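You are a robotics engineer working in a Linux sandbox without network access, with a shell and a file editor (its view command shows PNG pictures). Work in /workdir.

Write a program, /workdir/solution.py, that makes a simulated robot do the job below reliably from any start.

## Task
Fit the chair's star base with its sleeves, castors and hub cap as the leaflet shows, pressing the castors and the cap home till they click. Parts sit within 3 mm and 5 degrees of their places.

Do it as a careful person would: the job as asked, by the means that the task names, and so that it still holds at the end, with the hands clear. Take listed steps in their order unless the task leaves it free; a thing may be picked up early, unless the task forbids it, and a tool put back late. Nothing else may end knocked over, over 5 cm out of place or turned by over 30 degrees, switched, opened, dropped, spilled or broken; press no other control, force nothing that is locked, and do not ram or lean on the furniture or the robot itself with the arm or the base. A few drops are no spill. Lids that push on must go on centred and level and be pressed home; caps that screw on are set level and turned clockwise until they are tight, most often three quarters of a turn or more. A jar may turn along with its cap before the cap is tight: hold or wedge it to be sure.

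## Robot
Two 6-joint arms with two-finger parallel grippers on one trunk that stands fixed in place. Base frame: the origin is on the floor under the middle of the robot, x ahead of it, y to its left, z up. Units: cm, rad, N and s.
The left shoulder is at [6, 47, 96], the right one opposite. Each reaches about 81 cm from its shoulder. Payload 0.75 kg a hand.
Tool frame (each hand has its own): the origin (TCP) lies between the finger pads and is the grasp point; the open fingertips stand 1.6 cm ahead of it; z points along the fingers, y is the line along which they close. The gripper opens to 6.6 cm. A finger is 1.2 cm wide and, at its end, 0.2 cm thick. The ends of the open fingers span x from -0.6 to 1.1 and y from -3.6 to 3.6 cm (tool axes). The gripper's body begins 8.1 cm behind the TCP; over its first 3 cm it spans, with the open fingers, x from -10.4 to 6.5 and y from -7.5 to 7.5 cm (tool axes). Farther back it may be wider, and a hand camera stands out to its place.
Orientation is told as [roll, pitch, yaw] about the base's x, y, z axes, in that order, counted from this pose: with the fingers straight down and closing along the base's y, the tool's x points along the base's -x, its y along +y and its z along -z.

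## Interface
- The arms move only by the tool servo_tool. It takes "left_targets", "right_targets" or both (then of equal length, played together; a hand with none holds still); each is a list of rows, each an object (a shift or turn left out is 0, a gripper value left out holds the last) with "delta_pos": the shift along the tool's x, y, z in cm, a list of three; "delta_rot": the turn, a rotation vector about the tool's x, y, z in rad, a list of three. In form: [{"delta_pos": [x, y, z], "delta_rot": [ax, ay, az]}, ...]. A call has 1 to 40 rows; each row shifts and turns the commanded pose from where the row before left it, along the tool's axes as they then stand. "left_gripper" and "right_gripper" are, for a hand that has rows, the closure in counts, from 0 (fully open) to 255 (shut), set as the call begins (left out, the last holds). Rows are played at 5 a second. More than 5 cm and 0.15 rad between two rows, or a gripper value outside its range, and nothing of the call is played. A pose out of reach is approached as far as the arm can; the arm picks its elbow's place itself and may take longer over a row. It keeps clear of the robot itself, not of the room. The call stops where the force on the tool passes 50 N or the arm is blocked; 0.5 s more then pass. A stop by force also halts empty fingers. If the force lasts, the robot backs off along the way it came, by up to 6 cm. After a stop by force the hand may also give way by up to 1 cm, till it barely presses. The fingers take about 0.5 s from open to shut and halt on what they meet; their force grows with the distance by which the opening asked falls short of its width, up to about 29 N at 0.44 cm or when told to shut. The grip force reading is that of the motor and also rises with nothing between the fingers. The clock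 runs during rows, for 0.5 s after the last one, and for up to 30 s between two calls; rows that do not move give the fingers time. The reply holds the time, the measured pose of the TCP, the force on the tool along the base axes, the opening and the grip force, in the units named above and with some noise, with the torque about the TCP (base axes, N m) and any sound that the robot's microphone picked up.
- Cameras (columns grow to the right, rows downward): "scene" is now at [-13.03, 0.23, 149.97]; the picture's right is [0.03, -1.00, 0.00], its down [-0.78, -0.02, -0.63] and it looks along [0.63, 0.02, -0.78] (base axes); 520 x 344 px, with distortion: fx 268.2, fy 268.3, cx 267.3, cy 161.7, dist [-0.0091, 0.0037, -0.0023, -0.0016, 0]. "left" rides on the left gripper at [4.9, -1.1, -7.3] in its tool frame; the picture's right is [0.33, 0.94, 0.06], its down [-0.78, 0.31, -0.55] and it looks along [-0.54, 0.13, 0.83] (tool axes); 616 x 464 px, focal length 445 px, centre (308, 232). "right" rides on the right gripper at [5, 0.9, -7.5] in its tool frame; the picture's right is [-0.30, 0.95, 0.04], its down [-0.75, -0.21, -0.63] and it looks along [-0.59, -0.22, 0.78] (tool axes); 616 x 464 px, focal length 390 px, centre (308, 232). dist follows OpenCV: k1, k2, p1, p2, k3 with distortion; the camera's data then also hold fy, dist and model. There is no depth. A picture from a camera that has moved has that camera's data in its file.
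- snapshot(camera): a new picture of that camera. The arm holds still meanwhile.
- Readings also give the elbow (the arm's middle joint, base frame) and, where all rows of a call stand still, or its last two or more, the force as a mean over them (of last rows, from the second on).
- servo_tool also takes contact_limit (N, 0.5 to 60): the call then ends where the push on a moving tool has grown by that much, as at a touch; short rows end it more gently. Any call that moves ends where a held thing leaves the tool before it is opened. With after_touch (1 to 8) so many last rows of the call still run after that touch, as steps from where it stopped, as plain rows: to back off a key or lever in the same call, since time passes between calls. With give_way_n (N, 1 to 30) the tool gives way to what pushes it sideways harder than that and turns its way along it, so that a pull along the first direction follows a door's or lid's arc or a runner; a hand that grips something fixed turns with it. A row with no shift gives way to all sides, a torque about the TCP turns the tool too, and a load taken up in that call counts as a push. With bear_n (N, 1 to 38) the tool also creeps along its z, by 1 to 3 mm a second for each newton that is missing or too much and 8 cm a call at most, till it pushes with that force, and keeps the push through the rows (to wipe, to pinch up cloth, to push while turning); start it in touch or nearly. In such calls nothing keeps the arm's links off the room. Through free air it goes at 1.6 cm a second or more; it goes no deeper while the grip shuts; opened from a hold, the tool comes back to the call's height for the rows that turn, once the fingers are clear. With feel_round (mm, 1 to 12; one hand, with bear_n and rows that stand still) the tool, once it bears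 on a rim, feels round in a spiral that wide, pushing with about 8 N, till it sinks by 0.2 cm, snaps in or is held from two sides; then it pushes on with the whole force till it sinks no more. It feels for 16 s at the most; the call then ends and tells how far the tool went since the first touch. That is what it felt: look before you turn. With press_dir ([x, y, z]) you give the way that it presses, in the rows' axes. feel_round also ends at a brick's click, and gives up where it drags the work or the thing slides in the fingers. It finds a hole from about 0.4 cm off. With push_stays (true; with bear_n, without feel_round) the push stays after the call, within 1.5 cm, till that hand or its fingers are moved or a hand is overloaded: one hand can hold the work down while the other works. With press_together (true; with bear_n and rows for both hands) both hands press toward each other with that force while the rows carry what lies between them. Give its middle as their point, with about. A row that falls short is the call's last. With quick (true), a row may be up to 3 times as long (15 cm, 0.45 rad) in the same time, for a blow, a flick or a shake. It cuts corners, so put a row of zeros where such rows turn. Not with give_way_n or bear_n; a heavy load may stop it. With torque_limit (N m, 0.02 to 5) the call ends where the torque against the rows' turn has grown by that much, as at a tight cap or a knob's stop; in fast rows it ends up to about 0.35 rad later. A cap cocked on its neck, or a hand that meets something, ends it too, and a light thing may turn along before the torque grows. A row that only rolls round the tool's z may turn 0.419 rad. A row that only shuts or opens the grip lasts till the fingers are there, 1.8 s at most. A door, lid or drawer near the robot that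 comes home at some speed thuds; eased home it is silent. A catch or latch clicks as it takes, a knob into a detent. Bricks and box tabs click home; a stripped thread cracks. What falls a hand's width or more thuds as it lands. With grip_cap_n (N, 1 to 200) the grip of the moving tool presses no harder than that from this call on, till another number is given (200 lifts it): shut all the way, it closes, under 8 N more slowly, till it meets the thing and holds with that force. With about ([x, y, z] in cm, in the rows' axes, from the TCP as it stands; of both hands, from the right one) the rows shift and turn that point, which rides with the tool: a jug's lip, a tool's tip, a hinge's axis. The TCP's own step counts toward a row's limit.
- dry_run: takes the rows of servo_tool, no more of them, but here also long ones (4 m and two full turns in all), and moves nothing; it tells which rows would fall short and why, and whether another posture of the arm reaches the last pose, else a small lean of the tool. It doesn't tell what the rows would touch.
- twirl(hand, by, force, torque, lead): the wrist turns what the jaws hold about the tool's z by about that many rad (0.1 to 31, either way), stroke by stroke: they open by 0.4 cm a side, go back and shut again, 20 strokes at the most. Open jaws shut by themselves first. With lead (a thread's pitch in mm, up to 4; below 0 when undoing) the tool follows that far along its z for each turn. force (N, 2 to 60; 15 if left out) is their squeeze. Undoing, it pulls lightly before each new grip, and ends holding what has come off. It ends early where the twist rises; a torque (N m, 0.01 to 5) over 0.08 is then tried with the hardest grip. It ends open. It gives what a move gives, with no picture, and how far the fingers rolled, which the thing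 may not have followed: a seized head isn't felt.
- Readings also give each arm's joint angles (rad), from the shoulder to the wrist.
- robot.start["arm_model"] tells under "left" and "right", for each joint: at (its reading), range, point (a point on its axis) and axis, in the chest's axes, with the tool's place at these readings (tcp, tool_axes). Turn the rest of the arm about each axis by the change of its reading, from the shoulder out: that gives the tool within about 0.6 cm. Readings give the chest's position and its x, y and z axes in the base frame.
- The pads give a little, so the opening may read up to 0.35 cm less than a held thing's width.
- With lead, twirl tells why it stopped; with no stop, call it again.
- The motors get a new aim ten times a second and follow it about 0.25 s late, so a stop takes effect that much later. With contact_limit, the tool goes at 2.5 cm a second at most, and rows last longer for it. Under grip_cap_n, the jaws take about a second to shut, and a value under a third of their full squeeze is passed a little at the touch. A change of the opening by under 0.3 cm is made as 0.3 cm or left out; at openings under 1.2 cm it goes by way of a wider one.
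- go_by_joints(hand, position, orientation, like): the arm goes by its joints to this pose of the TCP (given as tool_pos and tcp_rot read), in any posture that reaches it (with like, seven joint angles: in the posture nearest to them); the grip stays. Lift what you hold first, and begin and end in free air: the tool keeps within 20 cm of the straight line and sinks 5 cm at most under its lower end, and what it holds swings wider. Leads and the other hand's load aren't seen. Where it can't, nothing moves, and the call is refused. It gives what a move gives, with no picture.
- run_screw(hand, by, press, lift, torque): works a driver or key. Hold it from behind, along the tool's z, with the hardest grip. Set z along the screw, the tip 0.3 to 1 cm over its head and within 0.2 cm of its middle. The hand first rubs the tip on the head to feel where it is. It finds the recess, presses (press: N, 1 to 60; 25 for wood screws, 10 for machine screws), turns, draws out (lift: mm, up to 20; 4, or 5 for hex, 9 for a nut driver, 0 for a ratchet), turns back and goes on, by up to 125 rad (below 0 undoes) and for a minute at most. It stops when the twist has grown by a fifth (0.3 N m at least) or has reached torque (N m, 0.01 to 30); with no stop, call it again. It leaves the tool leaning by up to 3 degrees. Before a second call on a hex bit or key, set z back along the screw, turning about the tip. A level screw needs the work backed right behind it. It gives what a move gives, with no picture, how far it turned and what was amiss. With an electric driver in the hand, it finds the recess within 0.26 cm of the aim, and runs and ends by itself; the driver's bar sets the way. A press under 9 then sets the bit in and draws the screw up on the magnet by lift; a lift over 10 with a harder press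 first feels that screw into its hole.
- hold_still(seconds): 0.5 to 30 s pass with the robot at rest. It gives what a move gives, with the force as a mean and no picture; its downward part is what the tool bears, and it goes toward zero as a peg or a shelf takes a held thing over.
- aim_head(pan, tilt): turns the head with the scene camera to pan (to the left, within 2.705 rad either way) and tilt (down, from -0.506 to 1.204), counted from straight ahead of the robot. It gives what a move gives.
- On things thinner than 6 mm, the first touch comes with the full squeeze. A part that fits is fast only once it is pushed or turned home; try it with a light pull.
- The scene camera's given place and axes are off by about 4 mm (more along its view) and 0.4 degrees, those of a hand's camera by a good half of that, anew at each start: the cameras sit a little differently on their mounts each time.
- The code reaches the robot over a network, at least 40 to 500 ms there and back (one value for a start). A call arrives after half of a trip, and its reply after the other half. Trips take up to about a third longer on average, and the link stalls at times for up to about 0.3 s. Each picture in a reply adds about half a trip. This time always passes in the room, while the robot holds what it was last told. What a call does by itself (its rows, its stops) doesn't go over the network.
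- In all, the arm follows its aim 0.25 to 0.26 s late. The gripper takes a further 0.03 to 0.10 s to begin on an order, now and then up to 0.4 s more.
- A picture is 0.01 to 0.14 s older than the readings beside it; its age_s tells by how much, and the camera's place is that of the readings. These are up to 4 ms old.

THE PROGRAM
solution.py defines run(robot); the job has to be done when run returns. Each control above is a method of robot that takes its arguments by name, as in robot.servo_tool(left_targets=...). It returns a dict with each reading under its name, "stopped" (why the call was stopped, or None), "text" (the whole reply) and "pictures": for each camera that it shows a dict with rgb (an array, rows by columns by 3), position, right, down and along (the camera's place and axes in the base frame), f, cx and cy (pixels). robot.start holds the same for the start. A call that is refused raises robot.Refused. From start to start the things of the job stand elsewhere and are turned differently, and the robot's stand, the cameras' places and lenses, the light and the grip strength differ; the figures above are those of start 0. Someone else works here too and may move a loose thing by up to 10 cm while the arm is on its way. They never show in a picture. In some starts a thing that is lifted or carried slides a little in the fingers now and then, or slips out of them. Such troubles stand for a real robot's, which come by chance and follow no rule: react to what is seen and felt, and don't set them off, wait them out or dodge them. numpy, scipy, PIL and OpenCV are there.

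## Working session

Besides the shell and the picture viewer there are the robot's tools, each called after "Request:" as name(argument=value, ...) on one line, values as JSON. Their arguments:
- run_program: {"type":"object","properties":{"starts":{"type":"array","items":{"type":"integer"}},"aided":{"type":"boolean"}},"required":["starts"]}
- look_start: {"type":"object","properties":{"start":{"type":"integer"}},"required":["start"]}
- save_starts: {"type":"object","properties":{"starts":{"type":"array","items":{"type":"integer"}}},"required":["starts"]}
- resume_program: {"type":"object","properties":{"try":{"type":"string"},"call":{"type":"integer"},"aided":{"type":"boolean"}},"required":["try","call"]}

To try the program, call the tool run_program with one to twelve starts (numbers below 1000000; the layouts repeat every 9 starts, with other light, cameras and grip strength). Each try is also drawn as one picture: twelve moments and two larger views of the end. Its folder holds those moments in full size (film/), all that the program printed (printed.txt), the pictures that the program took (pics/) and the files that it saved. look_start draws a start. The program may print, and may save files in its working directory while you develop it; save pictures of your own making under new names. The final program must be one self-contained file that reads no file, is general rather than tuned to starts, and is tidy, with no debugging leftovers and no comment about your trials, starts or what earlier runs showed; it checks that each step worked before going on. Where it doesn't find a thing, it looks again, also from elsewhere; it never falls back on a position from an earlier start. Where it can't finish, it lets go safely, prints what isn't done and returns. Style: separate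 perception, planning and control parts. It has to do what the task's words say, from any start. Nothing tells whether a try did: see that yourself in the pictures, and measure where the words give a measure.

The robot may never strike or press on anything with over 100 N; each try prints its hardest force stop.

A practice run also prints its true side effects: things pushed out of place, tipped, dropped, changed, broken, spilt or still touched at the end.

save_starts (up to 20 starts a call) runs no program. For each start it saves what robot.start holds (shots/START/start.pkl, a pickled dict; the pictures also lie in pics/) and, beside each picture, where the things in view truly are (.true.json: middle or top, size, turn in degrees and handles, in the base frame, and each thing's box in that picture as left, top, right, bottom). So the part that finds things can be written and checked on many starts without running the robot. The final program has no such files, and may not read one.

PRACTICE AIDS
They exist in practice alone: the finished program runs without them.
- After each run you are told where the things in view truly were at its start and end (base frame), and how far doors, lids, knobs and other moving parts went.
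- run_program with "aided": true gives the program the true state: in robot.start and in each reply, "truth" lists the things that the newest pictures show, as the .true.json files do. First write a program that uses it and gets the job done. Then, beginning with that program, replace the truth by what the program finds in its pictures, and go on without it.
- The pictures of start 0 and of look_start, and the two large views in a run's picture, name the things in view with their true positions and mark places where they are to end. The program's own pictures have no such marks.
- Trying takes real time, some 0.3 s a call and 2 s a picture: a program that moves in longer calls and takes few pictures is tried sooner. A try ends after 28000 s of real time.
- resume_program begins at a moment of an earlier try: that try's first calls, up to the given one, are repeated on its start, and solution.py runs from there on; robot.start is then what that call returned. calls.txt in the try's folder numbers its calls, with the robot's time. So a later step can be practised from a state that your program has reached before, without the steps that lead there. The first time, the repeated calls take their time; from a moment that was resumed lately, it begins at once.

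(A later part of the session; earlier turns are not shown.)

```bash
cd /workdir && cat src/30_vision.py src/35_belief.py
```

```text
# ======================================================================================
# Perception: matching shapes to the edges in a picture
# ======================================================================================

Outline = namedtuple("Outline", "points pixels normals tones")
Match = namedtuple("Match", "step information support count")


def camera_pose(picture):
    axes = np.array([picture["right"], picture["down"], picture["along"]]).T
    return pose(picture["position"], Rotation.from_matrix(axes).as_matrix())


class View:
    """A picture with its lens, and the arms' joint angles and finger gaps when it was taken."""

    def __init__(self, camera, picture, joints, gaps):
        self.camera, self.joints, self.gaps, self.told = camera, joints, gaps, camera_pose(picture)
        self.focal = np.array([picture["f"], picture.get("fy", picture["f"])])
        self.centre = np.array([picture["cx"], picture["cy"]]) - 0.5
        self.distortion = picture.get("dist")
        self.rgb = cv2.GaussianBlur(np.asarray(picture["rgb"], np.float32), (0, 0), 0.8)
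        self.size = np.array(self.rgb.shape[1::-1])
        self.clear = np.zeros(self.rgb.shape[:2], np.uint8)
        self.clear[3:-3, 3:-3] = 1
        self._slopes = {}

    def project(self, points):
        """The pixels of points in the camera's frame."""
        flat = points[..., :2] / np.maximum(points[..., 2:], 0.2)
        if self.distortion is not None:
            k1, k2, p1, p2, k3 = self.distortion
            square = np.minimum((flat**2).sum(-1, keepdims=True), 4.0)
            radial = 1 + square * (k1 + square * (k2 + square * k3))
            flat = flat * (radial + 2 * (flat @ [p2, p1])[..., None]) + square * [p2, p1]
        return flat * self.focal + self.centre

    def cells(self, pixels):
        cell = np.clip(np.rint(pixels), 0, self.size - 1).astype(int)
        return cell[..., 1], cell[..., 0]

    def shows(self, pixels):
        return self.clear[self.cells(pixels)] > 0

    def without(self, shape, frame):
        """This view less the part of it that a shape covers."""
        view = copy(self)
        view.clear, view._slopes = self.clear.copy(), {}
        for piece in shape:
            hull = cv2.convexHull(np.rint(self.project(moved(frame, piece.corners))).astype(np.int32))
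            cv2.fillConvexPoly(view.clear, hull, 0)
            cv2.polylines(view.clear, [hull], True, 0, 12)
        return view

    def slopes(self, blur):
        """For each tone the outward normal of the edge at each pixel, with faint and strong edges made more alike."""
        if blur not in self._slopes:
            down, right = np.gradient(cv2.GaussianBlur(self.rgb, (0, 0), blur), axis=(0, 1))
            fall = -(right + 1j * down)
            tones = np.dstack([fall @ TONE_MIXES.T, np.sqrt((fall**2).sum(-1))])
            tones *= self.clear[..., None] / (np.abs(tones) + 7.0 / blur)
            tones[..., EITHER] *= tones[..., EITHER] / (np.abs(tones[..., EITHER]) + 1e-6)
            self._slopes[blur] = tones
        return self._slopes[blur]

    def edges_near(self, outline, reach):
        """Along each normal: how far off the best edge lies, and its strength."""
        offsets = np.arange(-reach - 1, reach + 1.01, 0.5)
        sideways = outline.normals[:, ::-1] * [1, -1]
        spots = outline.pixels[:, None] + offsets[:, None] * outline.normals[:, None]
        profile = np.mean([cv2.remap(self.rgb, np.float32(spots + aside * sideways[:, None]), None, cv2.INTER_LINEAR,
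                                     borderMode=cv2.BORDER_REPLICATE) for aside in (-1.2, 0.0, 1.2)], axis=0)
        fall = profile[:, :-2] - profile[:, 2:]
        fall = np.dstack([fall @ TONE_MIXES.T, 0.8 * np.linalg.norm(fall, axis=-1)])[np.arange(len(fall)), :, outline.tones]
        before, here, after, offsets = fall[:, :-2], fall[:, 1:-1], fall[:, 2:], offsets[2:-2]
        peaks = np.where((here >= before) & (here >= after), np.maximum(here, 0), 0)
        best = np.arange(len(peaks)), (np.sqrt(peaks) * np.exp(-0.5 * (offsets / reach)**2)).argmax(1)
        bend = np.minimum(before[best] - 2 * here[best] + after[best], -1e-6)
        return offsets[best[1]] + np.clip(0.25 * (before[best] - after[best]) / bend, -0.25, 0.25), peaks[best]


def piece_outline(view, piece, frame, spacing):
    """Points round a piece's silhouette (in its own frame) and their outward normals in the picture."""
    corners = piece.corners[moved(frame, piece.corners)[:, 2] > 1.0]
    if len(corners) < 3:
        return np.zeros((0, 3)), np.zeros((0, 2))
    seen = moved(frame, corners)
    pixels = view.project(seen)
    start = cv2.convexHull(pixels.astype(np.float32), returnPoints=False)[:, 0]
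    end = np.roll(start, -1)
    sides = pixels[end] - pixels[start]
    marks = np.r_[0, np.cumsum(np.linalg.norm(sides, axis=1))]
    count = int(np.clip(marks[-1] / spacing, 10, 600))
    along = np.interp((np.arange(count) + 0.5) * marks[-1] / count, marks, np.arange(len(marks)))
    side = np.minimum(along.astype(int), len(start) - 1)
    near, far = (1 + side - along) / seen[start[side], 2], (along - side) / seen[end[side], 2]
    share = (far / (near + far))[:, None]
    normals = unit(sides[side][:, ::-1] * [1, -1])
    normals *= np.sign(((pixels[start[side]] - pixels[start].mean(0)) * normals).sum(1))[:, None]
    return corners[start[side]] * (1 - share) + corners[end[side]] * share, normals


def whole_outline(view, shape, frame, spacing=5.0):
    """The edges that a shape at a pose (camera frame) turns to the camera."""
    eye = inverse(frame)[:3, 3]
    pieces = [piece for piece in shape if piece.tone is not None
              and (piece.facing is None or piece.facing @ unit(eye - piece.middle) > 0.12)]
    traced = [piece_outline(view, piece, frame, spacing) for piece in pieces]
    points = np.vstack([np.zeros((0, 3))] + [trace[0] for trace in traced])
    normals = np.vstack([np.zeros((0, 2))] + [trace[1] for trace in traced])
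    tones = np.array([piece.tone for piece, trace in zip(pieces, traced) for _ in trace[0]], int)
    keep = np.ones(len(points), bool)
    for piece in solids(shape):
        keep[keep] = ~piece.hides(eye, points[keep], -0.02)
    return Outline(points[keep], view.project(moved(frame, points[keep])), normals[keep], tones[keep])


def outline_of(view, shape, frame, screens=(), spacing=5.0):
    """The edges that a picture would show of a shape.  Screens are (shape, pose) that may hide it."""
    outline = whole_outline(view, shape, frame, spacing)
    keep = view.shows(outline.pixels)
    for other, other_frame in screens:
        back = inverse(other_frame)
        theirs = moved(back @ frame, outline.points)
        for piece in solids(other):
            keep[keep] = ~piece.hides(back[:3, 3], theirs[keep], 0.08)
    return Outline(*(field[keep] for field in outline))


def likeness(view, outline, trials, blur):
    """How well an outline meets the picture's edges, for many trial places (camera frame) of its points."""
    normals = outline.normals @ [1, -1j]
    rows, columns = view.cells(view.project(trials))
    return (view.slopes(blur)[rows, columns, outline.tones] @ normals**(1 + (outline.tones == EITHER))).real / len(normals)


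def thinned(outline, count):
    return Outline(*(field[::len(outline.points) // count + 1] for field in outline))


def rough_step(view, outline, frame, doubt):
    """Search the poses that the doubt (a covariance) allows, from coarse to fine."""
    chance = np.random.default_rng(0)
    outline, spread = thinned(outline, 160), np.linalg.cholesky(doubt)
    coarsest = float(np.clip(np.rint(np.ptp(outline.pixels, axis=0).max() / 50), 1, 4))
    best = np.zeros((1, 6))
    for width, count, blur in ((1.3, 4000, coarsest), (0.4, 1500, coarsest), (0.2, 1000, min(coarsest, 2.0)),
                               (0.08, 800, min(coarsest, 2.0))):
        draws = best[chance.integers(len(best), size=count)] + width * chance.normal(size=(count, 6)) @ spread.T
        draws = np.vstack([best, draws])
        oddness = (np.linalg.solve(spread, draws.T)**2).sum(0)
        trials = outline.points @ Rotation.from_rotvec(-draws[:, 3:]).as_matrix() + draws[:, None, :3]
        best = draws[np.argsort(0.002 * oddness - likeness(view, outline, moved(frame, trials), blur))[:12]]
    return best[0]


def match(view, shape, frame, doubt, screens=()):
    """Fit a shape to the picture's edges, starting from a pose (camera frame) with a covariance."""
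    nothing = Match(np.zeros(6), np.zeros((6, 6)), 0.0, 0)
    outline = outline_of(view, shape, frame, screens)
    if len(outline.points) < 12:
        return nothing
    step = rough_step(view, outline, frame, doubt)
    prior = np.linalg.inv(doubt)
    spacing = float(np.clip(len(outline.points) / 60, 2.5, 6))
    for reach in (6.0, 4.0, 3.0, 2.0, 2.0):
        here = frame @ nudge(step)
        outline = outline_of(view, shape, here, screens, spacing)
        if len(outline.points) < 12:
            return nothing
        offsets, strength = view.edges_near(outline, reach)
        rates = np.array([((view.project(moved(frame @ nudge(step + probe), outline.points)) - outline.pixels)
                           * outline.normals).sum(1) / 1e-4 for probe in 1e-4 * np.eye(6)]).T
        change = np.zeros(6)
        for _ in range(5):
            misses = offsets - rates @ change
            weights = np.clip(strength - 1.0, 0, 3) / 3 / (1 + (misses * 4 / reach)**2) * (2 / reach)**2
            swelling = rates.T @ weights  # blur may move all edges outward alike
            information = rates.T @ (rates * weights[:, None]) - np.outer(swelling, swelling) / (weights.sum() + 25)
            pull = rates.T @ (weights * offsets) - swelling * (weights @ offsets) / (weights.sum() + 25)
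            change = np.linalg.solve(information + prior, pull - prior @ step)
        step = step + change
    met = (np.abs(offsets - rates @ change) < 1.3) & (strength > 1.5)
    return Match(step, information, met.mean(), len(met))


def likely_poses(view, kind, rests, ground, radius):
    """Poses on the ground (a pose in the camera's frame), within a radius, where a kind may be; best first."""
    tile = float(np.clip(3 * kind.radius, 9, 2 * radius))
    ticks = tile * np.arange(-np.rint(radius / tile), np.rint(radius / tile) + 1)
    found = []
    for x, y in product(ticks, ticks):
        corners = moved(ground @ shift(x, y, rests[0][2, 3]), circle(0.45 * tile, 0, 6))
        if np.hypot(x, y) > radius + tile / 2 or not view.shows(view.project(corners)).any():
            continue
        pixel = max(corners[:, 2].mean(), 12) / view.focal[0]
        blur = float(np.clip(np.rint(kind.radius / pixel / 12), 2, 3))
        offsets = np.arange(-tile / 2, tile / 2, blur * pixel)
        grid = np.dstack(np.meshgrid(offsets, offsets, 0)).reshape(-1, 3)
        for rest in rests:
            frame = ground @ shift(x, y) @ rest
            outline = thinned(whole_outline(view, kind.shape, frame), 80)
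            if len(outline.points) < 12:
                continue
            scores = likeness(view, outline, moved(frame, outline.points) + (grid @ ground[:3, :3].T)[:, None], blur)
            tops = cv2.dilate(scores.reshape(len(offsets), -1), np.ones((9, 9))).ravel()
            found += [(scores[i], pose(grid[i] + [x, y, 0]) @ rest) for i in np.flatnonzero(scores >= np.maximum(tops, 0.2))]
    best = []
    for _, frame in sorted(found, key=lambda entry: -entry[0]):
        if all(apart(moved(frame, kind.middle), moved(other, kind.middle)) > 1.9 * kind.radius for other in best):
            best.append(frame)
    return best


# ======================================================================================
# Perception: what is known of the robot's errors and the things' poses
# ======================================================================================

class Belief:
    """A Kalman filter over named groups of numbers."""

    def __init__(self):
        self.mean, self.cov, self.slots = np.zeros(0), np.zeros((0, 0)), {}

    def __getitem__(self, name):
        return self.mean[self.slots[name]]

    def reset(self, name, spread, mean=0.0):
        """Start a group afresh, unrelated to the others."""
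        if name not in self.slots:
            self.slots[name] = np.arange(len(spread)) + len(self.mean)
            self.mean, self.cov = np.pad(self.mean, (0, len(spread))), np.pad(self.cov, (0, len(spread)))
        self.fade(name, 0.0, spread)
        self.mean[self.slots[name]] = mean

    def widen(self, name, spread):
        self.cov[self.slots[name], self.slots[name]] += np.square(spread)

    def fade(self, name, kept, spread):
        """Let a group drift back toward zero mean and its full spread."""
        slot = self.slots[name]
        self.mean[slot] *= kept
        self.cov[slot] *= kept
        self.cov[:, slot] *= kept
        self.widen(name, np.sqrt(1 - kept**2) * np.asarray(spread))

    def linearise(self, function, names):
        """A pose that depends on some groups, and its rates of change with all numbers."""
        value, rates = function(), np.zeros((6, len(self.mean)))
        for index in np.concatenate([self.slots[name] for name in names]):
            self.mean[index] += 1e-5
            rates[:, index] = step_between(value, function()) / 1e-5
            self.mean[index] -= 1e-5
        return value, rates

    def absorb(self, rates, doubt, found):
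        """Take in a match that was made under the given doubt."""
        gain = self.cov @ rates.T @ np.linalg.inv(doubt)
        self.mean += gain @ found.step
        self.cov -= gain @ (doubt - np.linalg.inv(np.linalg.inv(doubt) + found.information)) @ gain.T
        self.cov = (self.cov + self.cov.T) / 2


class Thing:
    """The base or a part.  Its carrier is None (the table), a hand's side or the base."""

    def __init__(self, kind):
        self.kind, self.carrier, self.anchor = kind, None, np.eye(4)


class World:
    """The true poses of the tools, cameras and things, as far as the pictures have shown them."""

    OFFSETS = [0.02, 0.02, 0.025, 0.045, 0.045, 0.06, 0.015]  # each joint's zero, and the shoulder's sag
    WOBBLE = [0.0008, 0.001, 0.0012, 0.0015, 0.0015, 0.002]   # play that changes with the posture
    MOUNT = [0.2, 0.2, 0.3, 0.003, 0.003, 0.003]
    SAG = 0.01

    def __init__(self, start, linkages):
        self.linkages, self.belief = linkages, Belief()
        self.base, self.things, self.holders = Thing(BASE), [], []
        self.mounts = {side: inverse(read_pose(start, side)) @ camera_pose(start["pictures"][side]) for side in SIDES}
        self.belief.reset("size", [0.035], 1.0)
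        self.belief.reset("table", [1.5], linkages["left"].shoulder[2] - 22.0)
        self.belief.reset("scene", [0.4, 0.4, 0.8, 0.007, 0.007, 0.007])
        for side in SIDES:
            self.belief.reset(("offsets", side), self.OFFSETS)
            self.belief.reset(("wobble", side), self.WOBBLE)
            self.belief.reset(("mount", side), self.MOUNT)

    @property
    def size(self):
        """The parts' size against their nominal one."""
        return self.belief["size"][0]

    @property
    def table(self):
        return self.belief["table"][0]

    def sized(self, point):
        return self.size * np.array(point, float)

    def joint_errors(self, side, q):
        """True joint angles less the ones that are read."""
        offsets = self.belief["offsets", side]
        errors = offsets[:6] + self.belief["wobble", side]
        errors[1] += (self.SAG + offsets[6]) * self.linkages[side].overhang(q)
        return errors

    def tool(self, side, q):
        return self.linkages[side].forward(q + self.joint_errors(side, q))

    def note_motion(self, side, change):
        self.belief.fade(("wobble", side), 0.98 * np.exp(-np.abs(change).max() / 0.4), self.WOBBLE)
        self.belief.widen(("offsets", side), np.full(7, 0.0006 * np.sqrt(np.abs(change).max())))

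    def mount(self, side):
        return self.mounts[side] @ nudge(self.belief["mount", side])

    def camera(self, view):
        if view.camera == "scene":
            return view.told @ nudge(self.belief["scene"])
        return self.tool(view.camera, view.joints[view.camera]) @ self.mount(view.camera)

    def carrier_pose(self, carrier, joints=None):
        if carrier is None:
            return shift(z=self.table)
        return self.tool(carrier, joints[carrier]) if carrier in SIDES else self.where(carrier)

    def local(self, thing):
        """A thing's pose on its carrier."""
        step = self.belief[thing]
        middle = pose(thing.anchor[:3, 3] + step[:3], (turn(*step[3:]) @ thing.anchor)[:3, :3])
        return middle @ pose(-self.sized(thing.kind.middle))

    def where(self, thing, joints=None):
        return self.carrier_pose(thing.carrier, joints) @ self.local(thing)

    def middle(self, thing):
        return moved(self.where(thing), self.sized(thing.kind.middle))

    def carried(self, carrier):
        return [thing for thing in self.things if thing.carrier == carrier]

    def loose(self, kind):
        return [thing for thing in self.carried(None) if thing.kind is kind]

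    def missing(self, kind):
        return kind.count - sum(thing.kind is kind for thing in self.things)

    def put(self, thing, carrier, local, spread):
        """Set a thing's pose on a carrier; the spread is about its middle, in the carrier's axes."""
        thing.carrier, thing.anchor = carrier, local @ pose(self.sized(thing.kind.middle))
        self.belief.reset(thing, spread)
        if thing not in self.things:
            self.things.append(thing)

    def forget(self, thing):
        self.things.remove(thing)

    def nominal(self, frame):
        """A pose in the camera's frame, scaled so that a part of nominal size looks the same."""
        return scaled(frame, 1 / self.size)

    def seen_at(self, thing, view):
        return self.nominal(inverse(self.camera(view)) @ self.where(thing, view.joints))

    def screens(self, view, thing):
        """What may hide a thing in a view."""
        screens = [(other.kind.shape, self.seen_at(other, view)) for other in self.things if other is not thing]
        for side in SIDES:
            tool = inverse(self.camera(view)) @ self.tool(side, view.joints[side])
            screens.append((fingers_shape(view.gaps[side] / self.size), self.nominal(tool)))
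        return screens

    def beyond_fingers(self, view):
        if view.camera == "scene":
            return view
        return view.without(fingers_shape(view.gaps[view.camera]), inverse(self.mount(view.camera)))

    def see_fingers(self, view):
        """Correct a hand camera's place on its hand by the fingers' outline."""
        frame, rates = self.belief.linearise(lambda: inverse(self.mount(view.camera)), [("mount", view.camera)])
        doubt = rates @ self.belief.cov @ rates.T + np.diag([0.03, 0.03, 0.05, 1e-3, 1e-3, 1e-3])**2
        found = match(view, fingers_shape(view.gaps[view.camera]), frame, doubt)
        if found.support > 0.5:
            self.belief.absorb(rates, doubt, found)
        return found.support > 0.5

    def see(self, thing, view, enough=0.6):
        """Look for a thing where it is believed to be; if it is there, correct the belief."""
        names = ["size", "table", "scene", thing] + [thing.carrier] * isinstance(thing.carrier, Thing)
        names += product(("offsets", "wobble", "mount"), {view.camera, thing.carrier} & set(SIDES))
        frame, rates = self.belief.linearise(lambda: self.seen_at(thing, view), names)
        doubt = rates @ self.belief.cov @ rates.T + np.diag([0.012] * 3 + [0.01 / thing.kind.radius] * 3)**2
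        free = view if thing.carrier == view.camera else self.beyond_fingers(view)
        found = match(free, thing.kind.shape, frame, doubt, self.screens(view, thing))
        if found.support < enough or found.count < 35:
            return False
        self.belief.absorb(rates, doubt, found)
        if thing.kind is CASTOR and thing.carrier is None:
            self.find_collar(thing, free)
        return True

    def find_collar(self, castor, view):
        """Turned half round, a castor's wheels look the same: take the way in which its dark collar shows."""
        def evidence(anchor):
            castor.anchor = anchor
            frame = self.seen_at(castor, view)
            outline = outline_of(view, CASTOR.shape, frame, self.screens(view, castor), 2.0)
            dark = Outline(*(field[outline.tones == DARK] for field in outline))
            length = 2.0 * len(dark.points) * frame[2, 3] / view.focal[0]
            return length and length * (likeness(view, dark, moved(frame, dark.points), 2.0) - 0.3)

        own, other = castor.anchor, pose(castor.anchor[:3, 3], (turn(z=np.pi) @ castor.anchor)[:3, :3])
        castor.anchor = other if evidence(other) > evidence(own) + 0.6 else own

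    def sightings(self, kind, view, rests, centre, radius):
        """Poses near a point of the table where a picture may show a thing of this kind."""
        ground = shift(centre[0], centre[1], self.table)
        seen = self.nominal(inverse(self.camera(view)) @ ground)
        return [ground @ scaled(frame, self.size)
                for frame in likely_poses(self.beyond_fingers(view), kind, rests, seen, radius)]

    def discover_base(self, view, centre, radius):
        """Search a picture for the base.  Its legs keep their numbers; the first starts out toward the robot."""
        first_leg = heading(self.where(self.base)[:, 0]) if self.base in self.things else np.pi
        for frame in self.sightings(BASE, view, BASE.rests, centre, radius)[:1]:
            legs_on = np.rint(wrapped(first_leg - heading(frame[:, 0])) / LEG_STEP)
            self.put(self.base, None, shift(z=-self.table) @ frame @ turn(z=legs_on * LEG_STEP), [2, 2, 0, 0, 0, 0.04])
            return self.see(self.base, view, 0.5)
        return False

    def discover_parts(self, kind, view, rests, centre, radius):
        """Search a picture for parts of a kind that are not known yet."""
        part = Thing(kind)
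        for frame in self.sightings(kind, view, rests, centre, radius)[:8]:
            if self.missing(kind) and self.room_at([moved(frame, self.sized(kind.middle))]) > 0.3 * kind.radius:
                self.put(part, None, shift(z=-self.table) @ frame, [0.8, 0.8, 0.5, 0.01, 0.01, 0.12 * (not kind.is_round)])
                if self.see(part, view, 0.75):
                    part = Thing(kind)
                else:
                    self.forget(part)

    def note_rack(self):
        """Mark the room that the sleeves' rack and its pegs may take up."""
        places = [self.middle(sleeve) * [1, 1, 0] for sleeve in self.loose(SLEEVE)]
        if places:
            self.holders.append(Piece(np.vstack([place + circle(3.8, self.table + z, 12) for place in places for z in (-2, 2.3)])))

    def room_at(self, points, ignored=None):
        """About how far some points keep from the things that no hand holds."""
        return self.size * min((piece.distance(moved(inverse(frame), points) / self.size)
                                for thing in self.things if thing is not ignored and thing.carrier not in SIDES
                                for frame in [self.where(thing)] for piece in solids(thing.kind.shape)), default=np.inf)
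```

```bash
cd /workdir && cat src/50_planning.py src/60_control.py
```

```text
# ======================================================================================
# Planning
# ======================================================================================

REACH = 58.3          # from shoulder to wrist, with some bend left in the elbow
HEADROOM = 13.5       # above the table, clear of a base that has its castors
ROBOT_FRONT = 21.0    # the robot's platform ends here

Seat = namedtuple("Seat", "kind name point")    # the point is in the base's frame
Grasp = namedtuple("Grasp", "hold yaw")         # the tool in the part's frame; the hand's yaw at the seat


def leg_seat(kind, leg):
    height = SOCKET_TOP + BEVEL + SLEEVE_TOP * (kind is CASTOR)
    return Seat(kind, f"{kind.name} of leg {leg % 5 + 1}", moved(turn(z=leg * LEG_STEP), [LEG_LENGTH, 0, height]))


HUB_SEAT = Seat(CAP, "hub cap", np.array([0, 0, HUB_TOP]))


def outward(side):
    return 1 if side == "left" else -1


def hand_points(gap):
    """Points on the outside of the fingers, the camera and the gripper's body, in the tool's frame."""
    fingers = [(x, side * (gap / 2 + y), FINGERTIP[2] - back) for back in (0, 1, 2, 3.5, 5, 7) for side in (1, -1)
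               for x in (-0.36 * back, 1.1 + 0.18 * back) for y in (0, 0.2 + 0.42 * back)]
    camera = product((4.0, 6.5), (-3, 0, 3), (-6.5,))
    body = product(np.linspace(-10.4, 6.5, 6), np.linspace(-7.5, 7.5, 7), (-8.1, -11.1))
    return np.array([*fingers, *camera, *body])


class Planner:
    """Chooses poses and paths for the hands from what is known of the world."""

    def __init__(self, world):
        self.world = world

    def bearing(self, side, point):
        return heading(point - self.world.linkages[side].shoulder)

    def stretch(self, side, tool):
        return np.linalg.norm(self.world.linkages[side].wrist(tool))

    def seat_point(self, seat):
        return moved(self.world.where(self.world.base), self.world.sized(seat.point))

    def opening(self, kind):
        return min(self.world.size * kind.width + 2.0, OPEN_GAP)

    def parking(self, side):
        return hand_pose([28, 42 * outward(side), self.world.table + 28])

    def within_reach(self, side, tool):
        """The pose, drawn toward the shoulder if it is too far from it."""
        wrist = self.world.linkages[side].wrist(tool)
        excess = max(np.hypot(*wrist[:2]) - np.sqrt(REACH**2 - wrist[2]**2), 0)
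        return shift(*(-excess * unit(wrist[:2]))) @ tool

    def room(self, tool, gap=OPEN_GAP, ignored=None):
        """About how far the hand keeps from the table, the robot's platform and the things."""
        world, points = self.world, moved(tool, hand_points(gap))
        platform = np.maximum(points[:, 0] - ROBOT_FRONT, points[:, 2] - world.linkages["left"].shoulder[2] + 12.5)
        return min(points[:, 2].min() - world.table, platform.min(), world.room_at(points, ignored),
                   *(holder.distance(points) for holder in world.holders))

    def facing(self, side, target, sight, tool):
        """A tool's pose, shifted so that the target lies at a point of its camera's frame."""
        return self.within_reach(side, pose(target - moved(tool @ self.world.mount(side), sight)) @ tool)

    def viewpoint(self, side, target, distance, swing=0.0, tilt=0.0):
        tool = hand_pose(target, self.bearing(side, target) + swing, tilt)
        return self.facing(side, target, (0, 0, distance), tool)

    def stand_off(self, side, target, tool, sight=(0, 0, 18)):
        """A pose from which to look at a target, with a free way between it and the air above a working pose."""
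        above, lowest = shift(z=4) @ tool, self.facing(side, target, sight, tool)
        wanted = min(self.room(above), 1.5)
        poses = [self.within_reach(side, shift(z=height) @ lowest) for height in range(12)]
        return next((end for end in poses if min(map(self.room, line(above, end, 2.0))) >= wanted), poses[-1])

    def route(self, side, start, goal):
        """Up, across and down, so that the fingers and what they hold pass over all that is on the table."""
        world, linkage = self.world, self.world.linkages[side]
        ends = [FINGERTIP] + [moved(world.local(part), [0, 0, -part.kind.foot]) for part in world.carried(side)]
        level = world.table + HEADROOM + np.linalg.norm(ends, axis=1).max()
        first, second = (self.within_reach(side, shift(z=max(level - end[2, 3], 0)) @ end) for end in (start, goal))
        joints = linkage.solve(first), linkage.solve(second)
        count = len(line(first, second)) + 1
        across = [self.within_reach(side, pose(position, linkage.forward(q)[:3, :3])) for position, q in
                  zip(np.linspace(first[:3, 3], second[:3, 3], count), np.linspace(*joints, count))]
        return line(start, first, 2.0) + across[1:] + line(second, goal, 2.0)

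    def awkwardness(self, side, tool, gap, ignored=None):
        """A cost for working at a pose: infinite if the arm cannot, high where the hand has little room."""
        linkage, room = self.world.linkages[side], self.room(tool, gap, ignored)
        q, stretch = linkage.solve(tool), max(self.stretch(side, tool), self.stretch(side, shift(z=4) @ tool))
        leeway = min((q - linkage.limits[:, 0]).min(), (linkage.limits[:, 1] - q).min(), q[4] - 0.1)
        if stretch > REACH or leeway < 0.15:
            return np.inf
        return 2 * max(0.5 - room, 0) + 0.1 * abs(q[5]) + 0.1 * abs(q[3]) + 0.08 * max(stretch + 2 - REACH, 0)

    def grasp(self, side, part, seat):
        """How to hold a part so that the hand can both take it and bring it home."""
        world, kind, point = self.world, part.kind, self.seat_point(seat)
        frame, gap, options = world.where(part), self.opening(kind), []
        for tilt in np.arange(0.1, 0.86, 0.05):
            holds = [hand_pose(world.sized(kind.grip), spin, tilt) @ pose(-FINGERTIP)
                     for spin in np.linspace(0, 2 * np.pi, 24 if kind.is_round else 2, endpoint=False)]
            yaws = self.bearing(side, point) + np.arange(-3, 4) * 0.35
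            taking = [self.awkwardness(side, frame @ hold, gap, part) for hold in holds]
            fitting = [self.awkwardness(side, pose(point) @ turn(z=yaw) @ holds[0], gap, world.base) for yaw in yaws]
            cost = min(taking) + min(fitting) + abs(tilt - kind.tilt)
            options.append((cost, Grasp(holds[np.argmin(taking)], yaws[np.argmin(fitting)])))
        cost, grasp = min(options, key=lambda option: option[0])
        if np.isinf(cost):
            raise Trouble(f"the {side} hand cannot reach both the {kind.name} and its seat")
        return grasp

    def placing(self, part, point, yaw):
        """The tool's pose at which the part that it holds stands upright at a point."""
        local = self.world.local(part)
        up = local[:3, 2]
        across = unit(np.array([0, 1, 0]) - up * up[1])
        return pose(point) @ turn(z=yaw) @ inverse(pose(local[:3, 3], np.c_[np.cross(across, up), across, up]))

    def hand_for(self, part):
        return "left" if self.world.middle(part)[1] > self.world.middle(self.world.base)[1] else "right"

    def leg_hold(self, leg, tilt):
        """The tool that grips a leg just behind its socket, in the base's frame."""
        return turn(z=leg * LEG_STEP) @ hand_pose(self.world.sized(BASE.grip), np.pi, tilt) @ pose(-FINGERTIP)

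    def working_pose(self):
        """Where on the table the base, its first leg toward the robot, is easiest to reach; close to where it lies."""
        world, hub = self.world, self.world.middle(self.world.base)
        others = [world.middle(thing) for thing in world.carried(None) if thing is not world.base]
        room = min([BASE.radius * world.size + 7.5] + [apart(hub, other) for other in others])
        holds = [("left", -1), ("left", 0), ("right", 0), ("right", 1)]
        shoulders = [world.linkages[self.hand_for(cap)].shoulder for cap in world.loose(CAP)]

        def strain(frame):
            stretches = [self.stretch(side, frame @ self.leg_hold(leg, 0.45)) for side, leg in holds]
            stretches += [apart(frame[:3, 3], shoulder) - 10 for shoulder in shoulders]
            return np.logaddexp.reduce(stretches + [52]) + 0.2 * apart(frame[:3, 3], hub) + abs(frame[1, 0])

        places = [hub + [x, y, 0] for x, y in product(range(-4, 1), range(-9, 10))]
        frames = [pose(place) @ turn(z=np.pi + bias) for place in places for bias in np.linspace(-0.3, 0.3, 13)
                  if all(apart(place, other) >= room for other in others)]
        return shift(z=-world.table) @ min(frames, key=strain)

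    def turning_hold(self, side, leg, course):
        """The hold on a leg that a hand can keep while the base runs through a course."""
        def strain(tilt):
            tools = [frame @ self.leg_hold(leg, tilt) for frame in course[::2] + course[-1:]]
            return (min(max(self.awkwardness(side, tool, OPEN_GAP, self.world.base) for tool in tools), 10) + tilt
                    + max(max(self.stretch(side, tool) for tool in tools) - REACH, 0))

        return self.leg_hold(leg, min(np.arange(0.1, 0.8, 0.05), key=strain))


# ======================================================================================
# Control: moving the soft arms to true poses
# ======================================================================================

STIFFNESS = np.array([43.0, 265.0, 227.0, 10.0, 37.0, 10.4])  # of the joints, in N m / rad
# How far each joint sags from its aim, and how far it trails it: outright, and for each m of overhang.
SAG = np.array([[0, 2.2, 7.5, 0, 0, 0], [0, 50.0, 0, 0, 0, 0]]) * 1e-3
DEAD_BAND = np.array([[2.8, 6.0, 7.3, 2.5, 3.6, 3.5], [0, 31.0, 0, 0, 0, 0]]) * 1e-3
TRIM_RATE = np.array([0.04, 0.35, 0.15, 0.04, 0.1, 0.04])


def read_pose(reply, side):
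    return pose(reply[side + "_tool_pos"], Rotation.from_euler("xyz", reply[side + "_tcp_rot"]).as_matrix()) @ DOWN


def closure(gap):
    """The gripper's count for an opening."""
    return int(np.clip(round(255 * (1 - gap / OPEN_GAP)), 0, 255))


class Arm:
    """One arm's readings and the pose that its motors aim at."""

    def __init__(self, side, start):
        self.side = side
        self.linkage = Linkage(start["arm_model"][side], start["chest position"])
        self.aim, self.aim_known = read_pose(start, side), False
        self.way, self.push = np.zeros(6), 0.0  # each joint's sense of motion, from -1 to 1; the downward force
        self.trims = np.zeros((2, 6))           # learnt leads for joints that go backward and forward
        self.read(start)

    def read(self, reply):
        self.q = self.linkage.solve(read_pose(reply, self.side))
        self.gap = reply[self.side + "_finger_gap"]
        self.force = np.array(reply.get(self.side + "_mean force", reply[self.side + "_wrist_force"]), float)

    def lead(self, q):
        """What must be added to the joints' aim against their sag and friction."""
        load = np.array([1, self.linkage.overhang(q)])
        trim = self.trims.mean(0) + self.way * (self.trims[1] - self.trims[0]) / 2
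        return self.way * (load @ DEAD_BAND) - load @ SAG + trim

    def learn(self, goal):
        """Trim the leads by what a move through free air has missed."""
        self.trims += [self.way < -0.95, self.way > 0.95] * TRIM_RATE * np.clip(goal - self.q, -0.01, 0.01)

    def aims_for(self, course, push=0.0):
        """The aims that take the joints through a list of angles, while the downward push grows to a force."""
        aims, last = [], self.q
        for q, force in zip(course, np.linspace(self.push, push, len(course) + 1)[1:]):
            self.way = np.clip(0.7 * self.way + (q - last) / 0.004, -1, 1)
            aims.append(self.linkage.forward(q + self.lead(q) + force * self.linkage.levers(q, FINGERTIP) / STIFFNESS))
            last = q
        self.push = push
        return aims


class Rig:
    """The robot, commanded in true poses."""

    def __init__(self, robot):
        self.robot = robot
        self.arms = {side: Arm(side, robot.start) for side in SIDES}
        self.world = World(robot.start, {side: arm.linkage for side, arm in self.arms.items()})
        self.planner, self.clicks = Planner(self.world), 0

    def joints(self):
        return {side: arm.q for side, arm in self.arms.items()}

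    def tool(self, side):
        return self.world.tool(side, self.arms[side].q)

    def readings_for(self, side, tool):
        """The joint readings at which the tool truly has a pose."""
        q = self.arms[side].linkage.solve(tool)
        return q - self.world.joint_errors(side, q)

    def call(self, control, **arguments):
        try:
            reply = getattr(self.robot, control)(**arguments)
        except self.robot.Refused as refusal:
            raise Trouble(f"{control} was refused: {refusal}") from None
        for side, arm in self.arms.items():
            before = arm.q
            arm.read(reply)
            self.world.note_motion(side, arm.q - before)
        self.clicks += any(sound in str(reply.get("heard")) for sound in ("snap", "click"))
        return reply

    def look(self, camera):
        picture = self.robot.snapshot(camera=camera)["pictures"][camera]
        if camera in SIDES:
            arm = self.arms[camera]
            arm.q = arm.linkage.solve(camera_pose(picture) @ inverse(self.world.mounts[camera]))
        return View(camera, picture, self.joints(), {side: arm.gap for side, arm in self.arms.items()})

    def play(self, aims, rest=2, gap=None, **options):
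        """Send lists of aims, of equal length, for one or both hands; then rest for some rows."""
        courses = {side: [self.arms[side].aim] + course for side, course in aims.items()}
        steps = np.array([[step_between(*pair) for pair in zip(course, course[1:])] for course in courses.values()])
        rows = {side: [] for side in aims}
        for column in steps.swapaxes(0, 1):
            parts = int(1 + max(np.linalg.norm(column[:, :3], axis=1).max() / 4.8, np.linalg.norm(column[:, 3:], axis=1).max() / 0.145))
            for side, step in zip(aims, column):
                for i in range(parts):
                    part = step_between(nudge(step * i / parts), nudge(step * (i + 1) / parts))
                    rows[side].append({"delta_pos": part[:3].tolist(), "delta_rot": part[3:].tolist()})
        for side, course in courses.items():
            rows[side] += [{}] * rest
            self.arms[side].aim = course[-1]
            if gap is not None:
                options[side + "_gripper"] = closure(gap)
        for first in range(0, max(map(len, rows.values())), 40):
            reply = self.call("servo_tool", **options, **{side + "_targets": rows[side][first:first + 40] for side in rows})
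            if reply["stopped"] or "out of reach" in reply["text"]:
                for arm in self.arms.values():
                    arm.aim, arm.aim_known, arm.push = arm.linkage.forward(arm.q + arm.lead(arm.q)), False, 0.0
                break
        return reply

    def follow(self, paths, push=0.0, **options):
        """Take one or both tools through lists of true poses."""
        courses = {side: [self.readings_for(side, tool) for tool in path] for side, path in paths.items()}
        reply = self.play({side: self.arms[side].aims_for(courses[side], push) for side in paths}, **options)
        for side, course in courses.items():
            if len(paths) == 1 and not push and self.arms[side].aim_known:
                self.arms[side].learn(course[-1])
        return reply

    def glide(self, side, goal, stride=0.7, **options):
        """Go straight to a pose, or from far away by way of the air above it."""
        if not self.arms[side].aim_known:
            self.lift(side, 2)
        if apart(self.tool(side)[:, 3], goal[:, 3]) > 16:
            self.travel(side, self.planner.within_reach(side, shift(z=2) @ goal))
        self.follow({side: line(self.tool(side), goal, stride)}, **options)

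    def ease_off(self, side, tool):
        """Stop pushing at a pose, without pulling."""
        arm, q = self.arms[side], self.readings_for(side, tool)
        arm.way, arm.push = np.zeros(6), 0.0
        self.play({side: line(arm.aim, arm.linkage.forward(q + arm.lead(q)), 1.0)})

    def lift(self, side, height, **options):
        tool = self.tool(side)
        self.follow({side: line(tool, self.planner.within_reach(side, shift(z=height) @ tool), 0.7)}, **options)
        self.renew_aim(side)

    def travel(self, side, goal, **options):
        self.renew_aim(side)
        for _ in range(2):
            self.follow({side: self.planner.route(side, self.tool(side), goal)}, **options)
            if self.arms[side].aim_known:
                return
            self.lift(side, 3)
        raise Trouble(f"the {side} arm's way is blocked")

    def park(self, side):
        self.travel(side, self.planner.parking(side))

    def grip(self, side, gap, **options):
        return self.play({side: []}, gap=gap, **options)

    def renew_aim(self, side):
        """After a stop the motors' aim is not known: set it outright.  The hand must be in free air."""
        arm = self.arms[side]
        if not arm.aim_known:
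            arm.way = np.zeros(6)
            aim = arm.linkage.forward(arm.q + arm.lead(arm.q))
            self.call("go_by_joints", hand=side, position=aim[:3, 3].tolist(), like=arm.linkage.as_read(arm.q),
                      orientation=Rotation.from_matrix((aim @ DOWN)[:3, :3]).as_euler("xyz").tolist())
            arm.aim, arm.aim_known = aim, True
```

```bash
cd /workdir && cat src/70_scout.py src/80_job.py
```

```text
# ======================================================================================
# The job: looking round
# ======================================================================================

IN_HAND = np.array([0.3, 0.03, 0.3, 0.01, 0.1, 0.01])  # how far a part may slide between the fingers
ON_TABLE = np.array([0.15, 0.15, 0, 0, 0, 0.006])      # how far the base may creep while it is worked on


class Scout:
    """Takes the cameras to where they can find the base and the parts."""

    def __init__(self, rig):
        self.rig, self.world, self.planner = rig, rig.world, rig.planner

    def view_from(self, side, tool, **options):
        self.rig.travel(side, tool, **options)
        return self.rig.look(side)

    def overviews(self, centre):
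        """Pictures of the table, from elsewhere each time."""
        yield self.rig.look("scene")
        if "head pan, tilt" in self.rig.robot.start:
            for pan, tilt in ((0.0, 0.85), (0.35, 0.75), (-0.35, 0.75)):
                self.rig.call("aim_head", pan=pan, tilt=tilt)
                yield self.rig.look("scene")
        for side in SIDES:
            view = self.view_from(side, self.planner.viewpoint(side, centre, 50))
            self.rig.park(side)
            yield view

    def find_base(self):
        for side in SIDES:
            self.rig.park(side)
        centre = np.array([58.0, 0.0, self.world.table])
        if not any(self.world.discover_base(view, centre, 32) for view in self.overviews(centre)):
            raise Trouble("the base is nowhere to be seen")

    def check_base(self, side):
        """Look where the base lies, and give the picture.  If it has gone, find it and follow it with the hand."""
        world, base = self.world, self.world.base
        stance = inverse(world.where(base)) @ self.rig.tool(side)
        for height in (None, 0, 6):
            if height is not None:
                self.find_base()
                self.rig.travel(side, self.planner.within_reach(side, shift(z=height) @ world.where(base) @ stance))
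            view = self.rig.look(side)
            world.belief.widen(base, ON_TABLE)
            if world.see(base, view):
                return view
        raise Trouble(f"the {side} camera does not find the base")

    def inspect(self, side, part):
        """Whether a part is on the base, as seen from here or else from two other sides."""
        for swing in (None, 0.6, -0.6):
            if swing is not None:
                self.rig.travel(side, self.planner.viewpoint(side, self.world.middle(part), 25, swing))
            if self.world.see(part, self.check_base(side)):
                return True
        return False

    def calibrate(self, side):
        """Learn an arm's errors by looking at its fingers, and at the base from several postures."""
        hub = self.world.middle(self.world.base)
        seen = 0
        for aside, distance, swing, tilt in ((0, 42, 0, 0), (0.5, 32, -0.5, 0.15), (-0.5, 30, 0.55, 0.2),
                                             (0.2, 26, 0.1, 0.35), (-0.3, 38, -0.3, 0), (0.3, 38, 0.4, 0)):
            target = moved(pose(hub) @ turn(z=self.planner.bearing(side, hub) + aside), [-10, 0, LEG_TOP])
            view = self.view_from(side, self.planner.viewpoint(side, target, distance, swing, tilt), gap=OPEN_GAP)
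            self.world.see_fingers(view)
            seen += self.world.see(self.world.base, view, 0.7)
            if seen == 4:
                return
        if seen < 2:
            raise Trouble(f"the {side} camera does not find the base")

    def search(self, side, kinds, places):
        """Look at places on the table, from up to three sides, till no part of these kinds is missing."""
        for swing, place in product((0.0, 0.7, -0.7), places):
            wanted = [kind for kind in kinds if self.world.missing(kind)]
            if not wanted:
                return
            self.glance(side, wanted, place, swing)

    def glance(self, side, kinds, place, swing):
        target = np.array([place[0], place[1], self.world.table + 3])
        view = self.view_from(side, self.planner.viewpoint(side, target, 33, swing), gap=OPEN_GAP)
        for kind in kinds:
            self.world.discover_parts(kind, view, kind.rests, target, 18)

    def find_parts(self, kinds):
        """Search the table on both sides of the base, from near to far."""
        hub = self.world.middle(self.world.base)
        for swing, lane, side, ahead in product((0.0, 0.6, -0.6), (38, 52), SIDES, (41, 58)):
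            wanted = [kind for kind in kinds if self.world.missing(kind)]
            if not wanted:
                return
            self.glance(side, wanted, (ahead, hub[1] + lane * outward(side)), swing)


# ======================================================================================
# The job: fitting the parts
# ======================================================================================

class Setback(Exception):
    """An attempt did not work, and another may."""


class Fitter:
    """Fits the parts to the base."""

    def __init__(self, robot):
        self.rig = Rig(robot)
        self.world, self.planner, self.scout = self.rig.world, self.rig.planner, Scout(self.rig)
        self.undone = [leg_seat(kind, leg).name for kind in (SLEEVE, CASTOR) for leg in range(5)] + [HUB_SEAT.name]
        self.near_leg, self.working_pose, self.origins = 0, None, {}

    def assemble(self):
        self.get_bearings()
        self.fit_all_legs(SLEEVE)
        self.fit_all_legs(CASTOR)
        self.fit(self.hand_for(CAP), HUB_SEAT)

    def get_bearings(self):
        self.scout.find_base()
        for side in SIDES:
            self.scout.calibrate(side)
            self.rig.park(side)
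        self.scout.find_parts((SLEEVE, CAP, CASTOR))
        for side in SIDES:
            self.rig.park(side)
        self.world.note_rack()
        self.working_pose = self.planner.working_pose()

    def loose(self, kind):
        if not self.world.loose(kind):
            self.scout.find_parts([kind])
        if not self.world.loose(kind):
            raise Trouble(f"no loose {kind.name} can be found")
        return self.world.loose(kind)

    def hand_for(self, kind):
        return self.planner.hand_for(self.loose(kind)[0])

    def fit_all_legs(self, kind):
        """Serve the leg on the hand's own side, and bring the next one there; the last is served in front."""
        side = self.hand_for(kind)
        way, first = -outward(side), self.near_leg
        for number in range(5):
            if 0 < number < 4:
                self.turn_base(way)
                self.rig.park(next(other for other in SIDES if other != side))
            self.fit(side, leg_seat(kind, first + way * (1 - number)))
        self.rig.park(side)

    # Turning the base

    def turn_base(self, way):
        """Turn the base on by one leg, anticlockwise if way is 1, with a hand on each of two legs."""
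        world = self.world
        legs = {"left": self.near_leg - (way > 0), "right": self.near_leg + (way < 0)}
        self.near_leg -= way
        goal = self.working_pose @ turn(z=-self.near_leg * LEG_STEP)
        for _ in range(5):
            self.drag_base(legs, goal)
            miss = step_between(goal, world.local(world.base))
            if np.hypot(*miss[:2]) < 3.5 and abs(miss[5]) < 0.16:
                return
        raise Trouble("the base does not turn")

    def drag_base(self, legs, goal):
        rig, world, planner, base = self.rig, self.world, self.planner, self.world.base

        def course():
            return [world.where(base)] + line(world.where(base), shift(z=world.table) @ goal, 1.0, 0.1)

        def stand_off(side):
            tool = world.where(base) @ holds[side]
            return planner.stand_off(side, tool[:3, 3], tool)

        holds = {side: planner.turning_hold(side, leg, course()) for side, leg in legs.items()}
        for side in SIDES:
            rig.travel(side, stand_off(side), gap=OPEN_GAP)
            self.scout.check_base(side)
        for side in SIDES:
            rig.glide(side, shift(z=3.5) @ world.where(base) @ holds[side])
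            rig.glide(side, world.where(base) @ holds[side])
        rig.play({side: [] for side in SIDES}, rest=4, gap=0.0)
        if all(self.holds(side, BASE) for side in SIDES):
            rig.follow({side: [frame @ holds[side] for frame in course()] for side in SIDES}, rest=0)
            frame = np.mean([rig.tool(side) @ inverse(holds[side]) for side in SIDES], axis=0)
            world.put(base, None, shift(*frame[:2, 3]) @ turn(z=heading(frame[:, 0])), [1.5, 1.5, 0, 0, 0, 0.07])
        rig.play({side: [] for side in SIDES}, rest=3, gap=OPEN_GAP)
        for side in SIDES:
            rig.lift(side, 4.5)
        for side in SIDES:
            rig.glide(side, stand_off(side), 2.0)
            self.scout.check_base(side)

    # Fitting one part

    def fit(self, side, seat):
        for _ in range(5):
            try:
                part, grasp = self.take(side, seat)
                self.insert(side, part, seat, grasp.yaw)
                self.undone.remove(seat.name)
                return
            except Setback as setback:
                print(f"{seat.name}: {setback}; trying again")
        raise Trouble(f"the {seat.name} does not go on")

    def lose(self, side, part, place, reason):
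        """Look for a part that is not where it should be, round a place."""
        self.world.forget(part)
        self.rig.lift(side, 3, gap=OPEN_GAP)
        self.scout.search(side, [part.kind], [place])
        return Setback(reason)

    def holds(self, side, kind):
        return abs(self.rig.arms[side].gap - self.world.size * kind.width) < 0.45

    def take(self, side, seat):
        """Pick up the nearest part for a seat."""
        rig, world, planner, kind = self.rig, self.world, self.planner, seat.kind
        part = min(self.loose(kind), key=lambda thing: apart(world.middle(thing), world.linkages[side].shoulder))
        grasp = planner.grasp(side, part, seat)

        def goal():
            world.belief.widen(part, [0.15, 0.15, 0.05, 0, 0, 0.02 * (not kind.is_round)])
            if not world.see(part, rig.look(side)):
                raise self.lose(side, part, world.middle(part), "the part is not where it was")
            return world.where(part) @ grasp.hold

        rig.travel(side, planner.stand_off(side, world.middle(part), world.where(part) @ grasp.hold), gap=OPEN_GAP)
        goal()
        grasp = planner.grasp(side, part, seat)
        rig.glide(side, shift(z=3.3) @ world.where(part) @ grasp.hold)
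        rig.glide(side, goal(), gap=planner.opening(kind))
        for _ in range(2):
            tool = goal()
            if (np.abs(step_between(tool, rig.tool(side))[:3]) < [0.25, 0.3, 0.2]).all():
                break
            rig.glide(side, tool)
        self.origins[part] = world.where(part)
        local = inverse(rig.tool(side)) @ world.where(part)
        rig.grip(side, 0.0, rest=4)
        if not self.holds(side, kind):
            rig.grip(side, planner.opening(kind))
            raise self.lose(side, part, world.middle(part), "the fingers missed the part")
        local[1, 3] -= moved(local, world.sized(kind.middle))[1]
        world.put(part, side, local, [0.1, 0.08, 0.1, 0.02, 0.03, 0.02])
        rig.lift(side, 4)
        return part, grasp

    def check_held(self, side, part, view=None):
        """See where the part sits in the fingers; give the picture."""
        if not self.holds(side, part.kind):
            raise self.lose(side, part, self.rig.tool(side)[:3, 3], "the part slipped out of the fingers")
        view = view or self.rig.look(side)
        for doubt in (IN_HAND, 3 * IN_HAND):
            self.world.belief.widen(part, doubt)
            if self.world.see(part, view, 0.55):
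                break
        return view

    def height_over(self, part, seat):
        return self.world.where(part, self.rig.joints())[2, 3] - self.planner.seat_point(seat)[2]

    def insert(self, side, part, seat, yaw):
        """Carry the held part to its seat, put it in, press it home and let go."""
        rig, world, planner, kind = self.rig, self.world, self.planner, seat.kind
        foot, clicks = world.size * kind.foot, rig.clicks

        def at(height):
            return planner.placing(part, planner.seat_point(seat) + [0, 0, height], yaw)

        self.check_held(side, part)
        lookout = planner.facing(side, planner.seat_point(seat), (-4 * outward(side), -8, 19), at(0))
        lookout[2, 3] = max(lookout[2, 3], at(foot + 4)[2, 3])
        rig.travel(side, planner.within_reach(side, lookout if kind is CASTOR else at(foot + 5)))
        for _ in range(3):
            self.check_held(side, part, self.scout.check_base(side))
            rig.glide(side, at(foot + 3.5), 1.5)
            rig.glide(side, at(foot + 1.8))
            world.see(world.base, self.check_held(side, part))
            for _ in range(3):
                rig.glide(side, at(foot + 0.6), 0.35)
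                tip = moved(world.where(part, rig.joints()), [0, 0, -foot])
                if apart(tip, planner.seat_point(seat)) < 0.12:
                    break
            rig.glide(side, at(max(foot - 1.0, 0.2)), 0.25)
            self.check_held(side, part)
            if self.height_over(part, seat) < foot - 0.3:
                break
            rig.glide(side, at(foot + 3.5))
        else:
            self.put_back(side, part)
            raise Setback("the part does not enter its seat")
        if kind is CASTOR:
            self.press(side, at(0), clicks)
        else:
            rig.glide(side, at(0.2), 0.3)
        rig.grip(side, planner.opening(kind), rest=3)
        self.make_sure(side, part, seat, clicks)

    def press(self, side, tool, clicks, forces=(6, 14, 22, 30, 38)):
        """Push down ever harder at a pose till there is a click or the fingers slip past it; then ease off."""
        rig = self.rig
        for force in forces:
            path = line(rig.tool(side), tool, 0.3) if force == forces[0] else [tool] * 3
            reply = rig.follow({side: path}, push=force)
            if rig.clicks > clicks or reply["stopped"] or rig.tool(side)[2, 3] < tool[2, 3] - 1.0:
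                break
        rig.ease_off(side, tool)
        self.world.belief.widen(self.world.base, ON_TABLE * force / 12)

    def make_sure(self, side, part, seat, clicks):
        """Look whether a part that was let go is home, and bear down on it if it is not."""
        rig, world, planner, kind = self.rig, self.world, self.planner, seat.kind
        tool, local = rig.tool(side), inverse(world.where(world.base)) @ world.where(part, rig.joints())
        home = pose(world.sized(seat.point)) @ turn(z=heading(local[:, 0]))
        for _ in range(3):
            world.put(part, world.base, home, [0.1, 0.1, 0.4, 0.03, 0.03, 0.08 * (not kind.is_round)])
            rig.lift(side, 4)
            rig.glide(side, planner.stand_off(side, world.middle(part), tool), 2.0, gap=OPEN_GAP)
            clicked = kind.clicks and rig.clicks > clicks
            if not self.scout.inspect(side, part) and not clicked:
                raise self.lose(side, part, planner.seat_point(seat), "the part is not in its seat")
            local = world.local(part)
            misfit = max(np.linalg.norm(local[:3, 3] - home[:3, 3]) / 0.22, lean(local) / 0.07)
            if clicked == kind.clicks and misfit < 1 + clicked:
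                return
            crown = world.sized(kind.crown)
            bearing = pose(moved(world.where(world.base) @ home, crown * [1, 0, 1]), tool[:3, :3]) @ pose(-FINGER_CORNER)
            rig.glide(side, shift(z=local[2, 3] - home[2, 3] + 1.2) @ bearing, gap=2 * crown[1])
            self.press(side, bearing, clicks, (6, 14, 22, 30, 38, 44) if kind.clicks else (8, 20))
        raise Trouble(f"the {seat.name} does not go home")

    def put_back(self, side, part):
        """Return a held part to where it was taken."""
        tool = self.origins[part] @ inverse(self.world.local(part))
        self.rig.lift(side, 3)
        self.rig.travel(side, self.planner.within_reach(side, shift(z=4) @ tool))
        self.rig.glide(side, shift(z=0.2) @ tool, 0.3)
        self.rig.grip(side, self.planner.opening(part.kind), rest=3)
        self.world.put(part, None, shift(z=-self.world.table) @ self.origins[part], [0.2, 0.2, 0.1, 0.01, 0.01, 0])
        self.rig.lift(side, 4)

    def stand_clear(self):
        for side in SIDES:
            for part in self.world.carried(side):
                self.put_back(side, part)
            self.rig.lift(side, 3)
        for side in SIDES:
            self.rig.park(side)


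def run(robot):
    fitter = Fitter(robot)
    for stage in (fitter.assemble, fitter.stand_clear):
        try:
            stage()
        except Trouble as trouble:
            print(f"Stopped: {trouble}.")
    print("Not done: " + ", ".join(fitter.undone) if fitter.undone else "All parts are fitted.")
```

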